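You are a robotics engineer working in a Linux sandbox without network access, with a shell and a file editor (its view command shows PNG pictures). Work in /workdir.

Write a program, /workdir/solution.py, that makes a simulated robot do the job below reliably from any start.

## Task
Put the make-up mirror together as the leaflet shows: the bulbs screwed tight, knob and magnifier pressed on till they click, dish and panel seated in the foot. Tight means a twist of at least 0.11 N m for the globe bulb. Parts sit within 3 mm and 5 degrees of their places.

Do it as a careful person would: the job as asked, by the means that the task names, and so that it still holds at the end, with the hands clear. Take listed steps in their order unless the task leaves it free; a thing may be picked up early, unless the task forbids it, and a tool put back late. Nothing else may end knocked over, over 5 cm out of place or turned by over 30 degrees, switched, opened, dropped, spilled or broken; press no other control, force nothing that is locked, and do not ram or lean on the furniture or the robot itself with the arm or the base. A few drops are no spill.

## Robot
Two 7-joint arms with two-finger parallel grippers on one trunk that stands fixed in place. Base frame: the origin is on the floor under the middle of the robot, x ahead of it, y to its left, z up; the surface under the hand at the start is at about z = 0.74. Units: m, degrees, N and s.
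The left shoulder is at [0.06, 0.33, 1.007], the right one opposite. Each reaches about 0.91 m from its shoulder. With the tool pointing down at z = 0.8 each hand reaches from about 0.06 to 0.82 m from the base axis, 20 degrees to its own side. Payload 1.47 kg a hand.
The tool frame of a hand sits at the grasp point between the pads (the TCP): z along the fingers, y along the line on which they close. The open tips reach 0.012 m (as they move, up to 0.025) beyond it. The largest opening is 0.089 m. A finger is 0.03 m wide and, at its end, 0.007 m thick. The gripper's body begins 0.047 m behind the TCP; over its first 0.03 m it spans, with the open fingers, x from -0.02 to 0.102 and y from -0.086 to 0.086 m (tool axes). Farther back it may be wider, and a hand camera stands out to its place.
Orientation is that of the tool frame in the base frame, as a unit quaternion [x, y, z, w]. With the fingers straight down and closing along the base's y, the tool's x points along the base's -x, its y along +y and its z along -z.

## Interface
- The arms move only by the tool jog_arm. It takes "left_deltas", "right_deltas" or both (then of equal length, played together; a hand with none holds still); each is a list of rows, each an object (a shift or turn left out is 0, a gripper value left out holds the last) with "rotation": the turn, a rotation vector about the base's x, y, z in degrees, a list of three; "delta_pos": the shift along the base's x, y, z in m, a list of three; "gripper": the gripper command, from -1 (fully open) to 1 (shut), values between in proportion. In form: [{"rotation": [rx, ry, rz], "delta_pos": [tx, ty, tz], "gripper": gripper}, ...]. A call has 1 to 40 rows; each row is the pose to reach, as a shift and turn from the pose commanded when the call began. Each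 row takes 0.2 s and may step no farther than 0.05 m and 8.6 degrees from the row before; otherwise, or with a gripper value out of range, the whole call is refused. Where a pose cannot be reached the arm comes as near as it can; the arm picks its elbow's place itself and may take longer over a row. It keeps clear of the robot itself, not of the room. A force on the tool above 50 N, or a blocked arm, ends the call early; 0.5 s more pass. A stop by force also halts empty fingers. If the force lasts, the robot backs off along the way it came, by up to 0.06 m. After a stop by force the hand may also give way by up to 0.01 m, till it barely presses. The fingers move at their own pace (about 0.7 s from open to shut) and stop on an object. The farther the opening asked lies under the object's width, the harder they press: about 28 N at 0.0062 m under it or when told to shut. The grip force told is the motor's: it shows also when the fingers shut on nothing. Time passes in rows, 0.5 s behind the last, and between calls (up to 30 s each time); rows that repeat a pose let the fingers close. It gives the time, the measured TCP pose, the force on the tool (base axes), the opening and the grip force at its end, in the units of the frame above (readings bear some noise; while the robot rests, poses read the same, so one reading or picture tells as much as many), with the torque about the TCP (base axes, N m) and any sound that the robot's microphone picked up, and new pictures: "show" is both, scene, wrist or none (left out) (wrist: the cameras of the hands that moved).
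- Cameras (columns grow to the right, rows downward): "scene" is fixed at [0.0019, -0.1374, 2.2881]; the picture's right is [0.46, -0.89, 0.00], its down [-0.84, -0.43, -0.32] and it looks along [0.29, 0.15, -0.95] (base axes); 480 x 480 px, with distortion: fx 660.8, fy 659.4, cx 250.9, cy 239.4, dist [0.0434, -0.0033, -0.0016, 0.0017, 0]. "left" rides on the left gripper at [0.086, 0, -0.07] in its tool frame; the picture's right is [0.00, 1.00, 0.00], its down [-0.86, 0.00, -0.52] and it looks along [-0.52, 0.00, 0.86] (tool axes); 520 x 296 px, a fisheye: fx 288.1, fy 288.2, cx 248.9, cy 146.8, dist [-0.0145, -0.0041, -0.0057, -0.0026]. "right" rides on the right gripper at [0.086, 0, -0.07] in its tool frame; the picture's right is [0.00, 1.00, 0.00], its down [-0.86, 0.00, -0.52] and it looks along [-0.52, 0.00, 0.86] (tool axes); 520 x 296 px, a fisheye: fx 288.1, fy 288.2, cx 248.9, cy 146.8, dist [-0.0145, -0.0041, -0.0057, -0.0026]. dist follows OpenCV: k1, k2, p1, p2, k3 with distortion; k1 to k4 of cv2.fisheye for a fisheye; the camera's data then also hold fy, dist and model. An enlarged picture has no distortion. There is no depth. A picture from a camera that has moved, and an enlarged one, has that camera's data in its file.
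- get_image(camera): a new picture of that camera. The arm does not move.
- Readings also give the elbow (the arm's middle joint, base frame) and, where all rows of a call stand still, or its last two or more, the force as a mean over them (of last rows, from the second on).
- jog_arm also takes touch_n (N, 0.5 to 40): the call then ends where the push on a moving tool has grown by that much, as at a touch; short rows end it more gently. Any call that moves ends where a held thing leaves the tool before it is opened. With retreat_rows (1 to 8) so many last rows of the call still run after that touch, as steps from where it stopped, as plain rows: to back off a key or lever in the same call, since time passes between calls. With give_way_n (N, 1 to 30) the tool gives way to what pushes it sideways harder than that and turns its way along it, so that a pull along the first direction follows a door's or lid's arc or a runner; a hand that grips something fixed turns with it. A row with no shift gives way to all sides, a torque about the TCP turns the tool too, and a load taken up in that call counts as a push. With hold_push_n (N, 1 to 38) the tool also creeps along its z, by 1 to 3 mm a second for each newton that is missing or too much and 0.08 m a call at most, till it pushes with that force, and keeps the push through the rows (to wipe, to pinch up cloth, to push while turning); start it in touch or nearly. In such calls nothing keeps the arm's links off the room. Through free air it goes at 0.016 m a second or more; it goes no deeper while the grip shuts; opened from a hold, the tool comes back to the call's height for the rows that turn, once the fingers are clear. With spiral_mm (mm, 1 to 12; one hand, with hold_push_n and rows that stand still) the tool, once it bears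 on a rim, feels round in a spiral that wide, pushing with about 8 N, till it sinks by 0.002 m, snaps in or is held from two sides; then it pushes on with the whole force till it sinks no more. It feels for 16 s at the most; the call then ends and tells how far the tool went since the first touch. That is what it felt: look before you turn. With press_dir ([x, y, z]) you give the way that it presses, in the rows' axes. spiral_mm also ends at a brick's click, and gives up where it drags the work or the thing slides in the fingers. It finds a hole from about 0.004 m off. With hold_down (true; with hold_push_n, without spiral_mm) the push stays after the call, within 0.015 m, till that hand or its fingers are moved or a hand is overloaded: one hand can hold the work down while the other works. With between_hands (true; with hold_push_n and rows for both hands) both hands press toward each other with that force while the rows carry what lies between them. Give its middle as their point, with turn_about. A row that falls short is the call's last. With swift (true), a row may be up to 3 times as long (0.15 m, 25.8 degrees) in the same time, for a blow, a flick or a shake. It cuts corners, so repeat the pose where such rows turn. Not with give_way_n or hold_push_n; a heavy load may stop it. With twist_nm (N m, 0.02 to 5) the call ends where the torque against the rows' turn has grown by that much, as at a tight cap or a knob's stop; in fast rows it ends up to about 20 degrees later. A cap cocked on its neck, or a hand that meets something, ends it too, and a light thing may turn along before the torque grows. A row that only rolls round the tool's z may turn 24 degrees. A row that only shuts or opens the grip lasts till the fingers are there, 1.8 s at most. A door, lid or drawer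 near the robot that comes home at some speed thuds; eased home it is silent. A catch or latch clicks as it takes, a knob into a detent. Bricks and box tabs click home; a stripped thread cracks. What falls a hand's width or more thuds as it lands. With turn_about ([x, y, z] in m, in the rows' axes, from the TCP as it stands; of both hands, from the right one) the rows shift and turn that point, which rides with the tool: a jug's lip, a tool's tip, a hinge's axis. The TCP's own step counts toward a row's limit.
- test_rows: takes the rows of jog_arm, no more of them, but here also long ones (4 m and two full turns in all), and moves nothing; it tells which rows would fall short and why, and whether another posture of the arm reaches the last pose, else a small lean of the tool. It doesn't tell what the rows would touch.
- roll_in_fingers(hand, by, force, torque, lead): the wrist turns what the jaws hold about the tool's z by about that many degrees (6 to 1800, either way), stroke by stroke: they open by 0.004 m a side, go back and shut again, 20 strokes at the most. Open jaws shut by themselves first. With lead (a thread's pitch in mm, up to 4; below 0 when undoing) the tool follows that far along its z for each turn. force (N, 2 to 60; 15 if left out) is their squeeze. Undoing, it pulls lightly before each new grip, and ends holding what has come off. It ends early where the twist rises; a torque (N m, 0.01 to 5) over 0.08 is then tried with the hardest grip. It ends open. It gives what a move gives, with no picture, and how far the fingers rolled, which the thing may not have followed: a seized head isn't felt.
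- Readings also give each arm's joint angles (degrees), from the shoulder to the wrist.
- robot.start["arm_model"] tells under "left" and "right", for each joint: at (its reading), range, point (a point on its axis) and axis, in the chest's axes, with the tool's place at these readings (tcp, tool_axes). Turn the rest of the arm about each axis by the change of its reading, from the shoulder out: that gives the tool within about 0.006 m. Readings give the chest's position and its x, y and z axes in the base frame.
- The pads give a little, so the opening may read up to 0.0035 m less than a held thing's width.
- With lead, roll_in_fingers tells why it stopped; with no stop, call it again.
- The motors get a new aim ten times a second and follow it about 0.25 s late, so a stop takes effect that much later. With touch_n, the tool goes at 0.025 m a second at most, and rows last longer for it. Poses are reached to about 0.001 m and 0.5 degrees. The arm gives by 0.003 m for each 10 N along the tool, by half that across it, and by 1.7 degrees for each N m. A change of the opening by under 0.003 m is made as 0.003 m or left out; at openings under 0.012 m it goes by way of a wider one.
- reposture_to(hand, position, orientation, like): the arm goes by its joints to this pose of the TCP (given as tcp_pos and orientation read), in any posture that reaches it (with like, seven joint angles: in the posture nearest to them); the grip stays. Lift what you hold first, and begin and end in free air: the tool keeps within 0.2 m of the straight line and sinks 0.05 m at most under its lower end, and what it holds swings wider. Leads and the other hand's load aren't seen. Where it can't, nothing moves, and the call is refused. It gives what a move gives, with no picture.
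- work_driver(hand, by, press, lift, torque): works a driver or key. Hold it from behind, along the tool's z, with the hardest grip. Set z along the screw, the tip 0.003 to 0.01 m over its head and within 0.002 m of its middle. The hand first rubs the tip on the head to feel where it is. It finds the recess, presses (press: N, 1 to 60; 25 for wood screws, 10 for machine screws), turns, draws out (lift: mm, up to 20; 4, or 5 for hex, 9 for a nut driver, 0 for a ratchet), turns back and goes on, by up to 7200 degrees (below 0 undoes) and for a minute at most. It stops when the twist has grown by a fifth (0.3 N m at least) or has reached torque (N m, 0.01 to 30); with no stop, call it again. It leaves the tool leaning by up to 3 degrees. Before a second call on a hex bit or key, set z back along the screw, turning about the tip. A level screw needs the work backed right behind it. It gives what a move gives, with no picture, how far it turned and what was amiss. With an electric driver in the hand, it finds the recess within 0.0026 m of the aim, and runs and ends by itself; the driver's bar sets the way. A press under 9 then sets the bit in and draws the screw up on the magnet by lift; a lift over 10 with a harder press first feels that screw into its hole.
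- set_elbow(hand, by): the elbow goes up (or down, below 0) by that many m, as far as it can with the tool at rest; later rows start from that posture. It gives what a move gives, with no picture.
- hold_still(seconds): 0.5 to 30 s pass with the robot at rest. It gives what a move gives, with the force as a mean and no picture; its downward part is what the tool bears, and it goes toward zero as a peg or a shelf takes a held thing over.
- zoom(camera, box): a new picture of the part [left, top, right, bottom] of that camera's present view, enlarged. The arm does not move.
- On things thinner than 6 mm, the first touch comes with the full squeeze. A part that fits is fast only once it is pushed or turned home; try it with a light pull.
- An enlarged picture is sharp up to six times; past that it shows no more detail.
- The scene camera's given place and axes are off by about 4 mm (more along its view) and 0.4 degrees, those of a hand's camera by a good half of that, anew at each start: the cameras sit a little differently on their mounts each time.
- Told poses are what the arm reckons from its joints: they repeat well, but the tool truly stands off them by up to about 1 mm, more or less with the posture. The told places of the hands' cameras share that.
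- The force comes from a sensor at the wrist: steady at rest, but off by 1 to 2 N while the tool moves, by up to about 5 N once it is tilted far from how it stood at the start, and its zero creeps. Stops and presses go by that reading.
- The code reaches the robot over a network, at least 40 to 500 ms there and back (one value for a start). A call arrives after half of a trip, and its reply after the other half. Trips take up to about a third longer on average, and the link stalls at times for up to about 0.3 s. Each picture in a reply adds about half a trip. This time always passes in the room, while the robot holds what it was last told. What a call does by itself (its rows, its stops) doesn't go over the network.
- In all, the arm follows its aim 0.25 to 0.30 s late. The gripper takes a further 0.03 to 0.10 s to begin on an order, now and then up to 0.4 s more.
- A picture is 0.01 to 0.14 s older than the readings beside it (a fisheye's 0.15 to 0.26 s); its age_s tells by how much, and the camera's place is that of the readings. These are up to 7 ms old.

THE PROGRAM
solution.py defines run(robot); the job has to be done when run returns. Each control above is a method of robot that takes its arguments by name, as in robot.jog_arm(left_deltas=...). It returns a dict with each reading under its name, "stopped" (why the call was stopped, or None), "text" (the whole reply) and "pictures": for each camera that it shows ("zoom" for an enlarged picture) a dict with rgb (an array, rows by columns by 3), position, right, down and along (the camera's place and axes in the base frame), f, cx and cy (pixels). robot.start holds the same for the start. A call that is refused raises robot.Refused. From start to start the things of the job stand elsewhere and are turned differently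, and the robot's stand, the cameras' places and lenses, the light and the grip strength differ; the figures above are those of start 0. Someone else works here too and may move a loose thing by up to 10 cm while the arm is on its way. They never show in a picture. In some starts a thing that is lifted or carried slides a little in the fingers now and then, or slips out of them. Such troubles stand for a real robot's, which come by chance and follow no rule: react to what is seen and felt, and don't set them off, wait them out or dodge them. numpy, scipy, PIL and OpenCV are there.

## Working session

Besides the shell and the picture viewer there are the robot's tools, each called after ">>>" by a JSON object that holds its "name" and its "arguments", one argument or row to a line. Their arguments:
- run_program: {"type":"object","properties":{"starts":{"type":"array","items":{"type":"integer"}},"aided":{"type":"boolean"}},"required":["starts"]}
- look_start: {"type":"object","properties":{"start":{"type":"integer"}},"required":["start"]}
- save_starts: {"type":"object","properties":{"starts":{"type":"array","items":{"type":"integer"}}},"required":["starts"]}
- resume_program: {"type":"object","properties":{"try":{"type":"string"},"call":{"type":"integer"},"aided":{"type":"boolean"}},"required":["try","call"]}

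Start 0 reads:
clock: 0.0
left_tcp_pos: [0.4363, 0.1551, 1.0555]
left_orientation: [-0.001, 1.0, -0.001, 0.0]
left_wrist_force: [0.0, 0.0, 0.0]
left_torque: [0.0, 0.0, 0.0]
left_width: 0.0888
left_finger_force: 0.1
left_joint angles: [40.2, -12.9, -13.6, 115.6, -3.0, 77.0, -152.2]
left_elbow: [0.056, 0.3499, 1.3041]
right_tcp_pos: [0.4366, -0.3081, 1.0593]
right_orientation: [0.0, 1.0, 0.0, 0.0]
right_wrist_force: [0.0, 0.0, 0.0]
right_torque: [0.0, 0.0, 0.0]
right_width: 0.0888
right_finger_force: 0.1
right_joint angles: [-52.9, -30.0, 43.9, 120.7, 20.5, 82.4, 164.1]
right_elbow: [0.0202, -0.2168, 1.28]
chest position: [0.0, 0.0, 1.0069]
chest axes: [[1.0, 0.0, 0.0], [0.0, 1.0, 0.0], [0.0, 0.0, 1.0]]
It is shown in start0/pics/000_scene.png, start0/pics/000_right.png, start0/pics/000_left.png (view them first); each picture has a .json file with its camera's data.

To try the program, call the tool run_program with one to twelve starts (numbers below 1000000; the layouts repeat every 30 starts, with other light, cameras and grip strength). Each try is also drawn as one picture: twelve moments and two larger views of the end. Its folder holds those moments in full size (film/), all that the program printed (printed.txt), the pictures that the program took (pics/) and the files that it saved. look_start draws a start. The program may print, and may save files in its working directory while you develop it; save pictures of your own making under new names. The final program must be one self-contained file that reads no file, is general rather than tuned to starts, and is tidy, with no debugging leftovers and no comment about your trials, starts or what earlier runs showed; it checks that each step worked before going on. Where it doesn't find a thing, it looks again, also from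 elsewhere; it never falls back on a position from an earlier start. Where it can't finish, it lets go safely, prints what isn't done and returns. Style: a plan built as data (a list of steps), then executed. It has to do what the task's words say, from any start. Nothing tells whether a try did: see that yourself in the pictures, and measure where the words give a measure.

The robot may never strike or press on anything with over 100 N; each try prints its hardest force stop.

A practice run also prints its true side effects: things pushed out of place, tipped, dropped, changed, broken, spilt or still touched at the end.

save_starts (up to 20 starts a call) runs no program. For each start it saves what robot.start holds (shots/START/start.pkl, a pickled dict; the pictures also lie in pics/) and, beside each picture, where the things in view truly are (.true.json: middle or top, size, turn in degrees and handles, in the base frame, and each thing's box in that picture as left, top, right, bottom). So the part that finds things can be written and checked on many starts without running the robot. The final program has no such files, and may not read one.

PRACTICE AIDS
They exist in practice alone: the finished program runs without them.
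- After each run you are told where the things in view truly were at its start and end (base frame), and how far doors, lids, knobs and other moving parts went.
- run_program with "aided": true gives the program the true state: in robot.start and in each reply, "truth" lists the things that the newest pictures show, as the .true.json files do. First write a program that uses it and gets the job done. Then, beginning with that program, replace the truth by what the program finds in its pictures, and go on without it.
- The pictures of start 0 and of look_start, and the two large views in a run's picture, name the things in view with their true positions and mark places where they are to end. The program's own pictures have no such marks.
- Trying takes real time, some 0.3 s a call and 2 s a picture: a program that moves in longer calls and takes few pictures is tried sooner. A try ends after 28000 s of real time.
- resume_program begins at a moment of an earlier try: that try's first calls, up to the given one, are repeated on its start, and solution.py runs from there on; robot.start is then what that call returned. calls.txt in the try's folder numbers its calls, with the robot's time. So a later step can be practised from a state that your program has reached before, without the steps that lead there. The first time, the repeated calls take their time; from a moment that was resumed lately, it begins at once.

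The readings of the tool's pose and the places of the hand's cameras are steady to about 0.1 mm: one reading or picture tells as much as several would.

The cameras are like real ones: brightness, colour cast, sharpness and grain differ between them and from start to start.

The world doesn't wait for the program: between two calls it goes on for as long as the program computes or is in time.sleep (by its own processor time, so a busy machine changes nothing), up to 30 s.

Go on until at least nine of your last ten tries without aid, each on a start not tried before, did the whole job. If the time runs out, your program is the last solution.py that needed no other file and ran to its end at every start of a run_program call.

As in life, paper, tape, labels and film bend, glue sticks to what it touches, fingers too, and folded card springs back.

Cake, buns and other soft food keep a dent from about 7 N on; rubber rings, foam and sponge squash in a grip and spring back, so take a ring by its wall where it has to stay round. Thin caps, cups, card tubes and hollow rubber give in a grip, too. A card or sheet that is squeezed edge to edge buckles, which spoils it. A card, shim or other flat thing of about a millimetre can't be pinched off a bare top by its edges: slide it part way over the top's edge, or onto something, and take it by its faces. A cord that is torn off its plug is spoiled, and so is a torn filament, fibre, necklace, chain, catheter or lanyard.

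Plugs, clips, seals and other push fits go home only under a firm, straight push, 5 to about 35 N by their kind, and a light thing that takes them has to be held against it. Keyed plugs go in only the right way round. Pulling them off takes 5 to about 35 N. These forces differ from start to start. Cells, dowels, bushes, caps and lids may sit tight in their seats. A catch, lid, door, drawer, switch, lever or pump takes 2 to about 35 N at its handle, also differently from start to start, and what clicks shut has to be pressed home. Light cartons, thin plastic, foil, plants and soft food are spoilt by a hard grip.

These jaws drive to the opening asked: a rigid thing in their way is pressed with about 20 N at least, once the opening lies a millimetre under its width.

```bash
cd /workdir; ls -laR . | head -50; cat start0/pics/*.json; nproc; free -g; python3 -c "import cv2, scipy, numpy; print(cv2.__version__, scipy.__version__, numpy.__version__)"; pip list 2>/dev/null
```

```text
.:
total 16
drwxr-xr-x  4 agent agent 4096 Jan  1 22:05 .
drwxr-xr-x 22 root  root  4096 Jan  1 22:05 ..
drwxr-xr-x  2 agent agent 4096 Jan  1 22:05 pics
drwxr-xr-x  3 agent agent 4096 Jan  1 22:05 start0

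./pics:
total 8
drwxr-xr-x 2 agent agent 4096 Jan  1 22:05 .
drwxr-xr-x 4 agent agent 4096 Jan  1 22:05 ..

./start0:
total 12
drwxr-xr-x 3 agent agent 4096 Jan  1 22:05 .
drwxr-xr-x 4 agent agent 4096 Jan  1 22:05 ..
drwxr-xr-x 2 agent agent 4096 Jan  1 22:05 pics

./start0/pics:
total 736
drwxr-xr-x 2 agent agent   4096 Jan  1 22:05 .
drwxr-xr-x 3 agent agent   4096 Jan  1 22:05 ..
-rw-r--r-- 1 agent agent    274 Jan  1  1970 000_left.json
-rw-r--r-- 1 agent agent 211102 Jan  1  1970 000_left.png
-rw-r--r-- 1 agent agent    276 Jan  1  1970 000_right.json
-rw-r--r-- 1 agent agent 191210 Jan  1  1970 000_right.png
-rw-r--r-- 1 agent agent    278 Jan  1  1970 000_scene.json
-rw-r--r-- 1 agent agent 325137 Jan  1  1970 000_scene.png
{"position": [0.35, 0.1547, 1.1264], "right": [-0.0016, 1.0, -0.0019], "down": [0.8565, 0.0023, 0.5162], "along": [0.5162, -0.0009, -0.8565], "f": 288.1, "cx": 248.9, "cy": 146.8, "fy": 288.2, "dist": [-0.0145, -0.0041, -0.0057, -0.0026], "model": "fisheye", "age_s": 0.218}{"position": [0.3505, -0.3087, 1.1288], "right": [0.0016, 1.0, -0.0006], "down": [0.8566, -0.001, 0.5159], "along": [0.5159, -0.0012, -0.8566], "f": 288.1, "cx": 248.9, "cy": 146.8, "fy": 288.2, "dist": [-0.0145, -0.0041, -0.0057, -0.0026], "model": "fisheye", "age_s": 0.196}{"position": [0.0019, -0.1374, 2.2881], "right": [0.4593, -0.8883, 0.0], "down": [-0.8411, -0.4348, -0.3218], "along": [0.2858, 0.1478, -0.9468], "f": 660.8, "cx": 250.9, "cy": 239.4, "fy": 659.4, "dist": [0.0434, -0.0033, -0.0016, 0.0017, 0], "model": "radial", "age_s": 0.064}2
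               total        used        free      shared  buff/cache   available
Mem:               3           0           3           0           0           3
Swap:              0           0           0
4.12.0 1.16.1 2.3.5
```

View /workdir/start0/pics/000_scene.png

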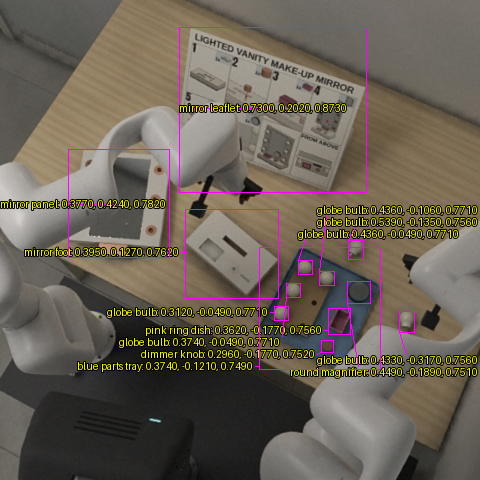

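View /workdir/start0/pics/000_right.png

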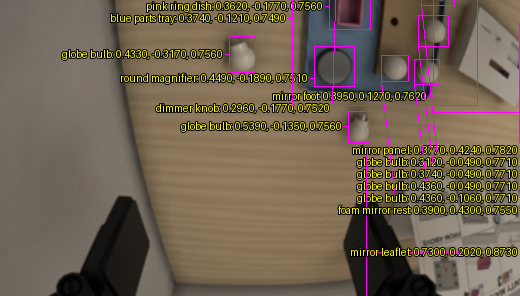

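View /workdir/start0/pics/000_left.png

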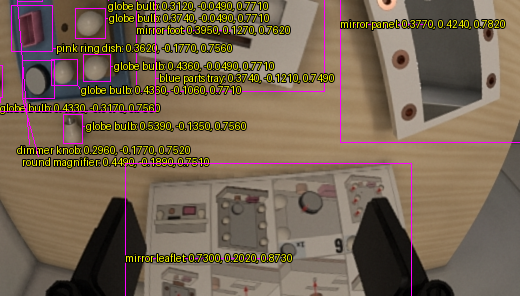

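>>> {"name": "save_starts", "arguments": {
  "starts": [0,1,2,3,4,5,6,7,8,9,10,11,12,13,14,15,16,17,18,19]
}}

```text
shots/0: start.pkl, pics/000_scene.true.json, pics/000_right.true.json, pics/000_left.true.json
shots/1: start.pkl, pics/000_scene.true.json, pics/000_right.true.json, pics/000_left.true.json
shots/2: start.pkl, pics/000_scene.true.json, pics/000_right.true.json, pics/000_left.true.json
shots/3: start.pkl, pics/000_scene.true.json, pics/000_right.true.json, pics/000_left.true.json
shots/4: start.pkl, pics/000_scene.true.json, pics/000_right.true.json, pics/000_left.true.json
shots/5: start.pkl, pics/000_scene.true.json, pics/000_right.true.json, pics/000_left.true.json
shots/6: start.pkl, pics/000_scene.true.json, pics/000_right.true.json, pics/000_left.true.json
shots/7: start.pkl, pics/000_scene.true.json, pics/000_right.true.json, pics/000_left.true.json
shots/8: start.pkl, pics/000_scene.true.json, pics/000_right.true.json, pics/000_left.true.json
shots/9: start.pkl, pics/000_scene.true.json, pics/000_right.true.json, pics/000_left.true.json
shots/10: start.pkl, pics/000_scene.true.json, pics/000_right.true.json, pics/000_left.true.json
shots/11: start.pkl, pics/000_scene.true.json, pics/000_right.true.json, pics/000_left.true.json
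shots/12: start.pkl, pics/000_scene.true.json, pics/000_right.true.json, pics/000_left.true.json
shots/13: start.pkl, pics/000_scene.true.json, pics/000_right.true.json, pics/000_left.true.json
shots/14: start.pkl, pics/000_scene.true.json, pics/000_right.true.json, pics/000_left.true.json
shots/15: start.pkl, pics/000_scene.true.json, pics/000_right.true.json, pics/000_left.true.json
shots/16: start.pkl, pics/000_scene.true.json, pics/000_right.true.json, pics/000_left.true.json
shots/17: start.pkl, pics/000_scene.true.json, pics/000_right.true.json, pics/000_left.true.json
shots/18: start.pkl, pics/000_scene.true.json, pics/000_right.true.json, pics/000_left.true.json
shots/19: start.pkl, pics/000_scene.true.json, pics/000_right.true.json, pics/000_left.true.json
```

>>> {"name": "look_start", "arguments": {
  "start": 1
}}

```text
clock: 0.0
left_tcp_pos: [0.4598, 0.0534, 0.9953]
left_orientation: [0.0, 1.0, 0.0, 0.001]
left_wrist_force: [0.0, 0.0, 0.0]
left_torque: [0.0, 0.0, 0.0]
left_width: 0.0888
left_finger_force: 0.1
left_joint angles: [29.0, 2.1, 5.8, 109.8, -0.3, 68.0, -145.1]
left_elbow: [0.112, 0.2948, 1.298]
right_tcp_pos: [0.3748, -0.2716, 1.0698]
right_orientation: [-0.001, 1.0, 0.0, 0.0]
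right_wrist_force: [0.0, 0.0, 0.0]
right_torque: [0.0, 0.0, 0.0]
right_width: 0.0888
right_finger_force: 0.0
right_joint angles: [-54.7, -48.6, 41.8, 126.4, 30.1, 93.3, 157.8]
right_elbow: [-0.024, -0.1509, 1.2301]
chest position: [-0.0002, -0.0002, 1.0071]
chest axes: [[1.0, 0.0004, 0.0], [-0.0004, 1.0, 0.0], [0.0, 0.0, 1.0]]
pictures: runs/002_start1/pics/000_scene.png, runs/002_start1/pics/000_right.png, runs/002_start1/pics/000_left.png
```

```bash
cd /workdir; ls -R shots/0; cat shots/0/pics/000_scene.true.json; python3 -c "
import pickle
d=pickle.load(open('shots/0/start.pkl','rb'))
for k,v in d.items():
    if k=='pictures':
        for c,p in v.items(): print(c,{a:(b if a!='rgb' else b.shape) for a,b in p.items()})
    else: print(repr(k),v)
"
```

```text
shots/0:
pics
start.pkl

shots/0/pics:
000_left.json
000_left.png
000_left.true.json
000_right.json
000_right.png
000_right.true.json
000_scene.json
000_scene.png
000_scene.true.json
{"time_s": 0.0, "things": [{"name": "mirror foot", "centre": [0.395, 0.127, 0.762], "size": [0.2, 0.114, 0.044], "yaw": -104.0, "tilt": 0, "foot_top_z": [0.74, 0.784], "box": [185, 209, 278, 298]}, {"name": "mirror panel", "centre": [0.377, 0.424, 0.782], "size": [0.22, 0.268, 0.025], "yaw": -68.0, "tilt": 0, "foot_top_z": [0.77, 0.795], "box": [68, 149, 169, 257]}, {"name": "pink ring dish", "centre": [0.362, -0.177, 0.756], "size": [0.052, 0.034, 0.024], "yaw": 0.0, "tilt": 0, "foot_top_z": [0.744, 0.768], "box": [328, 308, 350, 334]}, {"name": "globe bulb", "centre": [0.312, -0.049, 0.771], "size": [0.033, 0.033, 0.049], "yaw": 90.0, "tilt": 0, "foot_top_z": [0.747, 0.796], "box": [274, 306, 288, 320]}, {"name": "globe bulb", "centre": [0.374, -0.049, 0.771], "size": [0.033, 0.033, 0.049], "yaw": 90.0, "tilt": 0, "foot_top_z":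 [0.747, 0.796], "box": [286, 283, 300, 297]}, {"name": "globe bulb", "centre": [0.436, -0.049, 0.771], "size": [0.033, 0.033, 0.049], "yaw": 90.0, "tilt": 0, "foot_top_z": [0.747, 0.796], "box": [298, 260, 312, 274]}, {"name": "globe bulb", "centre": [0.539, -0.135, 0.756], "size": [0.033, 0.033, 0.049], "yaw": 175.0, "tilt": 90, "foot_top_z": [0.74, 0.773], "box": [348, 240, 363, 259]}, {"name": "globe bulb", "centre": [0.433, -0.317, 0.756], "size": [0.033, 0.033, 0.049], "yaw": -161.0, "tilt": 90, "foot_top_z": [0.74, 0.773], "box": [399, 311, 414, 332]}, {"name": "globe bulb", "centre": [0.436, -0.106, 0.771], "size": [0.033, 0.033, 0.049], "yaw": 90.0, "tilt": 0, "foot_top_z": [0.747, 0.796], "box": [319, 271, 334, 285]}, {"name": "dimmer knob", "centre": [0.296, -0.177, 0.752], "size": [0.025, 0.025, 0.017], "yaw": 90.0, "tilt": 0, "foot_top_z": [0.744, 0.761], "box": [321, 340, 333, 352]}, {"name": "round magnifier", "centre": [0.449, -0.189, 0.751], "size": [0.052, 0.052, 0.014], "yaw": -53.0, "tilt": 0, "foot_top_z": [0.744, 0.758], "box": [347, 281, 370, 303]}, {"name": "mirror leaflet", "centre": [0.73, 0.202, 0.873], "size": [0.42, 0.193, 0.265], "yaw": -85.0, "tilt": 0, "foot_top_z": [0.74, 1.005], "box": [179, 27, 366, 192]}, {"name": "blue parts tray", "centre": [0.374, -0.121, 0.749], "size": [0.215, 0.23, 0.018], "yaw": -90.0, "tilt": 0, "foot_top_z": [0.74, 0.758], "box": [259, 247, 380, 369]}, {"name": "foam mirror rest", "centre": [0.39, 0.43, 0.755], "size": [0.14, 0.18, 0.03], "yaw": -68.0, "tilt": 0, "foot_top_z": [0.74, 0.77]}]}'stopped' None
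'text' clock: 0.0
left_tcp_pos: [0.4363, 0.1551, 1.0555]
left_orientation: [-0.001, 1.0, -0.001, 0.0]
left_wrist_force: [0.0, 0.0, 0.0]
left_torque: [0.0, 0.0, 0.0]
left_width: 0.0888
left_finger_force: 0.1
left_joint angles: [40.2, -12.9, -13.6, 115.6, -3.0, 77.0, -152.2]
left_elbow: [0.056, 0.3499, 1.3041]
right_tcp_pos: [0.4366, -0.3081, 1.0593]
right_orientation: [0.0, 1.0, 0.0, 0.0]
right_wrist_force: [0.0, 0.0, 0.0]
right_torque: [0.0, 0.0, 0.0]
right_width: 0.0888
right_finger_force: 0.1
right_joint angles: [-52.9, -30.0, 43.9, 120.7, 20.5, 82.4, 164.1]
right_elbow: [0.0202, -0.2168, 1.28]
chest position: [0.0, 0.0, 1.0069]
chest axes: [[1.0, 0.0, 0.0], [0.0, 1.0, 0.0], [0.0, 0.0, 1.0]]
'clock' 0.0
'left_tcp_pos' [0.4363, 0.1551, 1.0555]
'left_orientation' [-0.001, 1.0, -0.001, 0.0]
'left_wrist_force' [0.0, 0.0, 0.0]
'left_torque' [0.0, 0.0, 0.0]
'left_width' 0.0888
'left_finger_force' 0.1
'left_joint angles' [40.2, -12.9, -13.6, 115.6, -3.0, 77.0, -152.2]
'left_elbow' [0.056, 0.3499, 1.3041]
'right_tcp_pos' [0.4366, -0.3081, 1.0593]
'right_orientation' [0.0, 1.0, 0.0, 0.0]
'right_wrist_force' [0.0, 0.0, 0.0]
'right_torque' [0.0, 0.0, 0.0]
'right_width' 0.0888
'right_finger_force' 0.1
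'right_joint angles' [-52.9, -30.0, 43.9, 120.7, 20.5, 82.4, 164.1]
'right_elbow' [0.0202, -0.2168, 1.28]
'chest position' [0.0, 0.0, 1.0069]
'chest axes' [[1.0, 0.0, 0.0], [0.0, 1.0, 0.0], [0.0, 0.0, 1.0]]
scene {'position': array([ 1.9000e-03, -1.3740e-01,  2.2881e+00]), 'right': array([ 0.4593, -0.8883,  0.    ]), 'down': array([-0.8411, -0.4348, -0.3218]), 'along': array([ 0.2858,  0.1478, -0.9468]), 'f': 660.8, 'cx': 250.9, 'cy': 239.4, 'fy': 659.4, 'dist': array([ 0.0434, -0.0033, -0.0016,  0.0017,  0.    ]), 'model': 'radial', 'age_s': 0.064, 'rgb': (480, 480, 3)}
right {'position': array([ 0.3505, -0.3087,  1.1288]), 'right': array([ 1.6e-03,  1.0e+00, -6.0e-04]), 'down': array([ 0.8566, -0.001 ,  0.5159]), 'along': array([ 0.5159, -0.0012, -0.8566]), 'f': 288.1, 'cx': 248.9, 'cy': 146.8, 'fy': 288.2, 'dist': array([-0.0145, -0.0041, -0.0057, -0.0026]), 'model': 'fisheye', 'age_s': 0.196, 'rgb': (296, 520, 3)}
left {'position': array([0.35  , 0.1547, 1.1264]), 'right': array([-0.0016,  1.    , -0.0019]), 'down': array([0.8565, 0.0023, 0.5162]), 'along': array([ 0.5162, -0.0009, -0.8565]), 'f': 288.1, 'cx': 248.9, 'cy': 146.8, 'fy': 288.2, 'dist': array([-0.0145, -0.0041, -0.0057, -0.0026]), 'model': 'fisheye', 'age_s': 0.218, 'rgb': (296, 520, 3)}
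'arm_model' {'left': {'at': [40.23, -12.94, -13.62, 115.61, -3.05, 76.96, -152.25], 'range': [[-175.0, 175.0], [-116.0, 118.0], [-175.0, 175.0], [-3.0, 181.0], [-175.0, 175.0], [-95.0, 178.0], [-175.0, 175.0]], 'point': [[0.06, 0.33, 0.0], [0.06, 0.33, 0.0], [0.0099, 0.3724, 0.2856], [0.0558, 0.3497, 0.297], [0.3689, 0.1905, 0.2953], [0.3689, 0.1905, 0.2953], [0.4362, 0.1552, 0.1983]], 'axis': [[0.0, 0.0, -1.0], [0.6458, 0.7635, 0.0], [0.171, -0.1446, -0.9746], [0.4525, 0.8902, -0.0527], [-0.8632, 0.452, 0.2251], [0.4637, 0.886, -0.001], [-0.0001, 0.0011, 1.0]], 'slides': [False, False, False, False, False, False, False], 'tcp': [0.4362, 0.155, 0.0486], 'tool_axes': [[-1.0, -0.0022, -0.0001], [-0.0022, 1.0, -0.0011], [0.0001, -0.0011, -1.0]]}, 'right': {'at': [-52.88, -29.98, 43.87, 120.72, 20.47, 82.38, 164.1], 'range': [[-175.0, 175.0], [-116.0, 118.0], [-175.0, 175.0], [-3.0, 181.0], [-175.0, 175.0], [-95.0, 178.0], [-175.0, 175.0]], 'point': [[0.06, -0.33, 0.0], [0.06, -0.33, 0.0], [-0.0284, -0.2133, 0.2538], [0.0204, -0.2175, 0.2727], [0.3636, -0.2872, 0.2992], [0.3636, -0.2872, 0.2992], [0.4366, -0.3081, 0.2021]], 'axis': [[0.0, 0.0, 1.0], [0.7973, 0.6036, 0.0], [-0.3016, 0.3984, 0.8662], [0.2125, 0.9138, -0.3462], [0.9531, -0.272, -0.1329], [0.2745, 0.9616, 0.0003], [-0.0002, 0.0004, -1.0]], 'slides': [False, False, False, False, False, False, False], 'tcp': [0.4366, -0.308, 0.0523], 'tool_axes': [[-1.0, 0.0006, 0.0002], [0.0006, 1.0, 0.0004], [-0.0002, 0.0004, -1.0]]}}
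```

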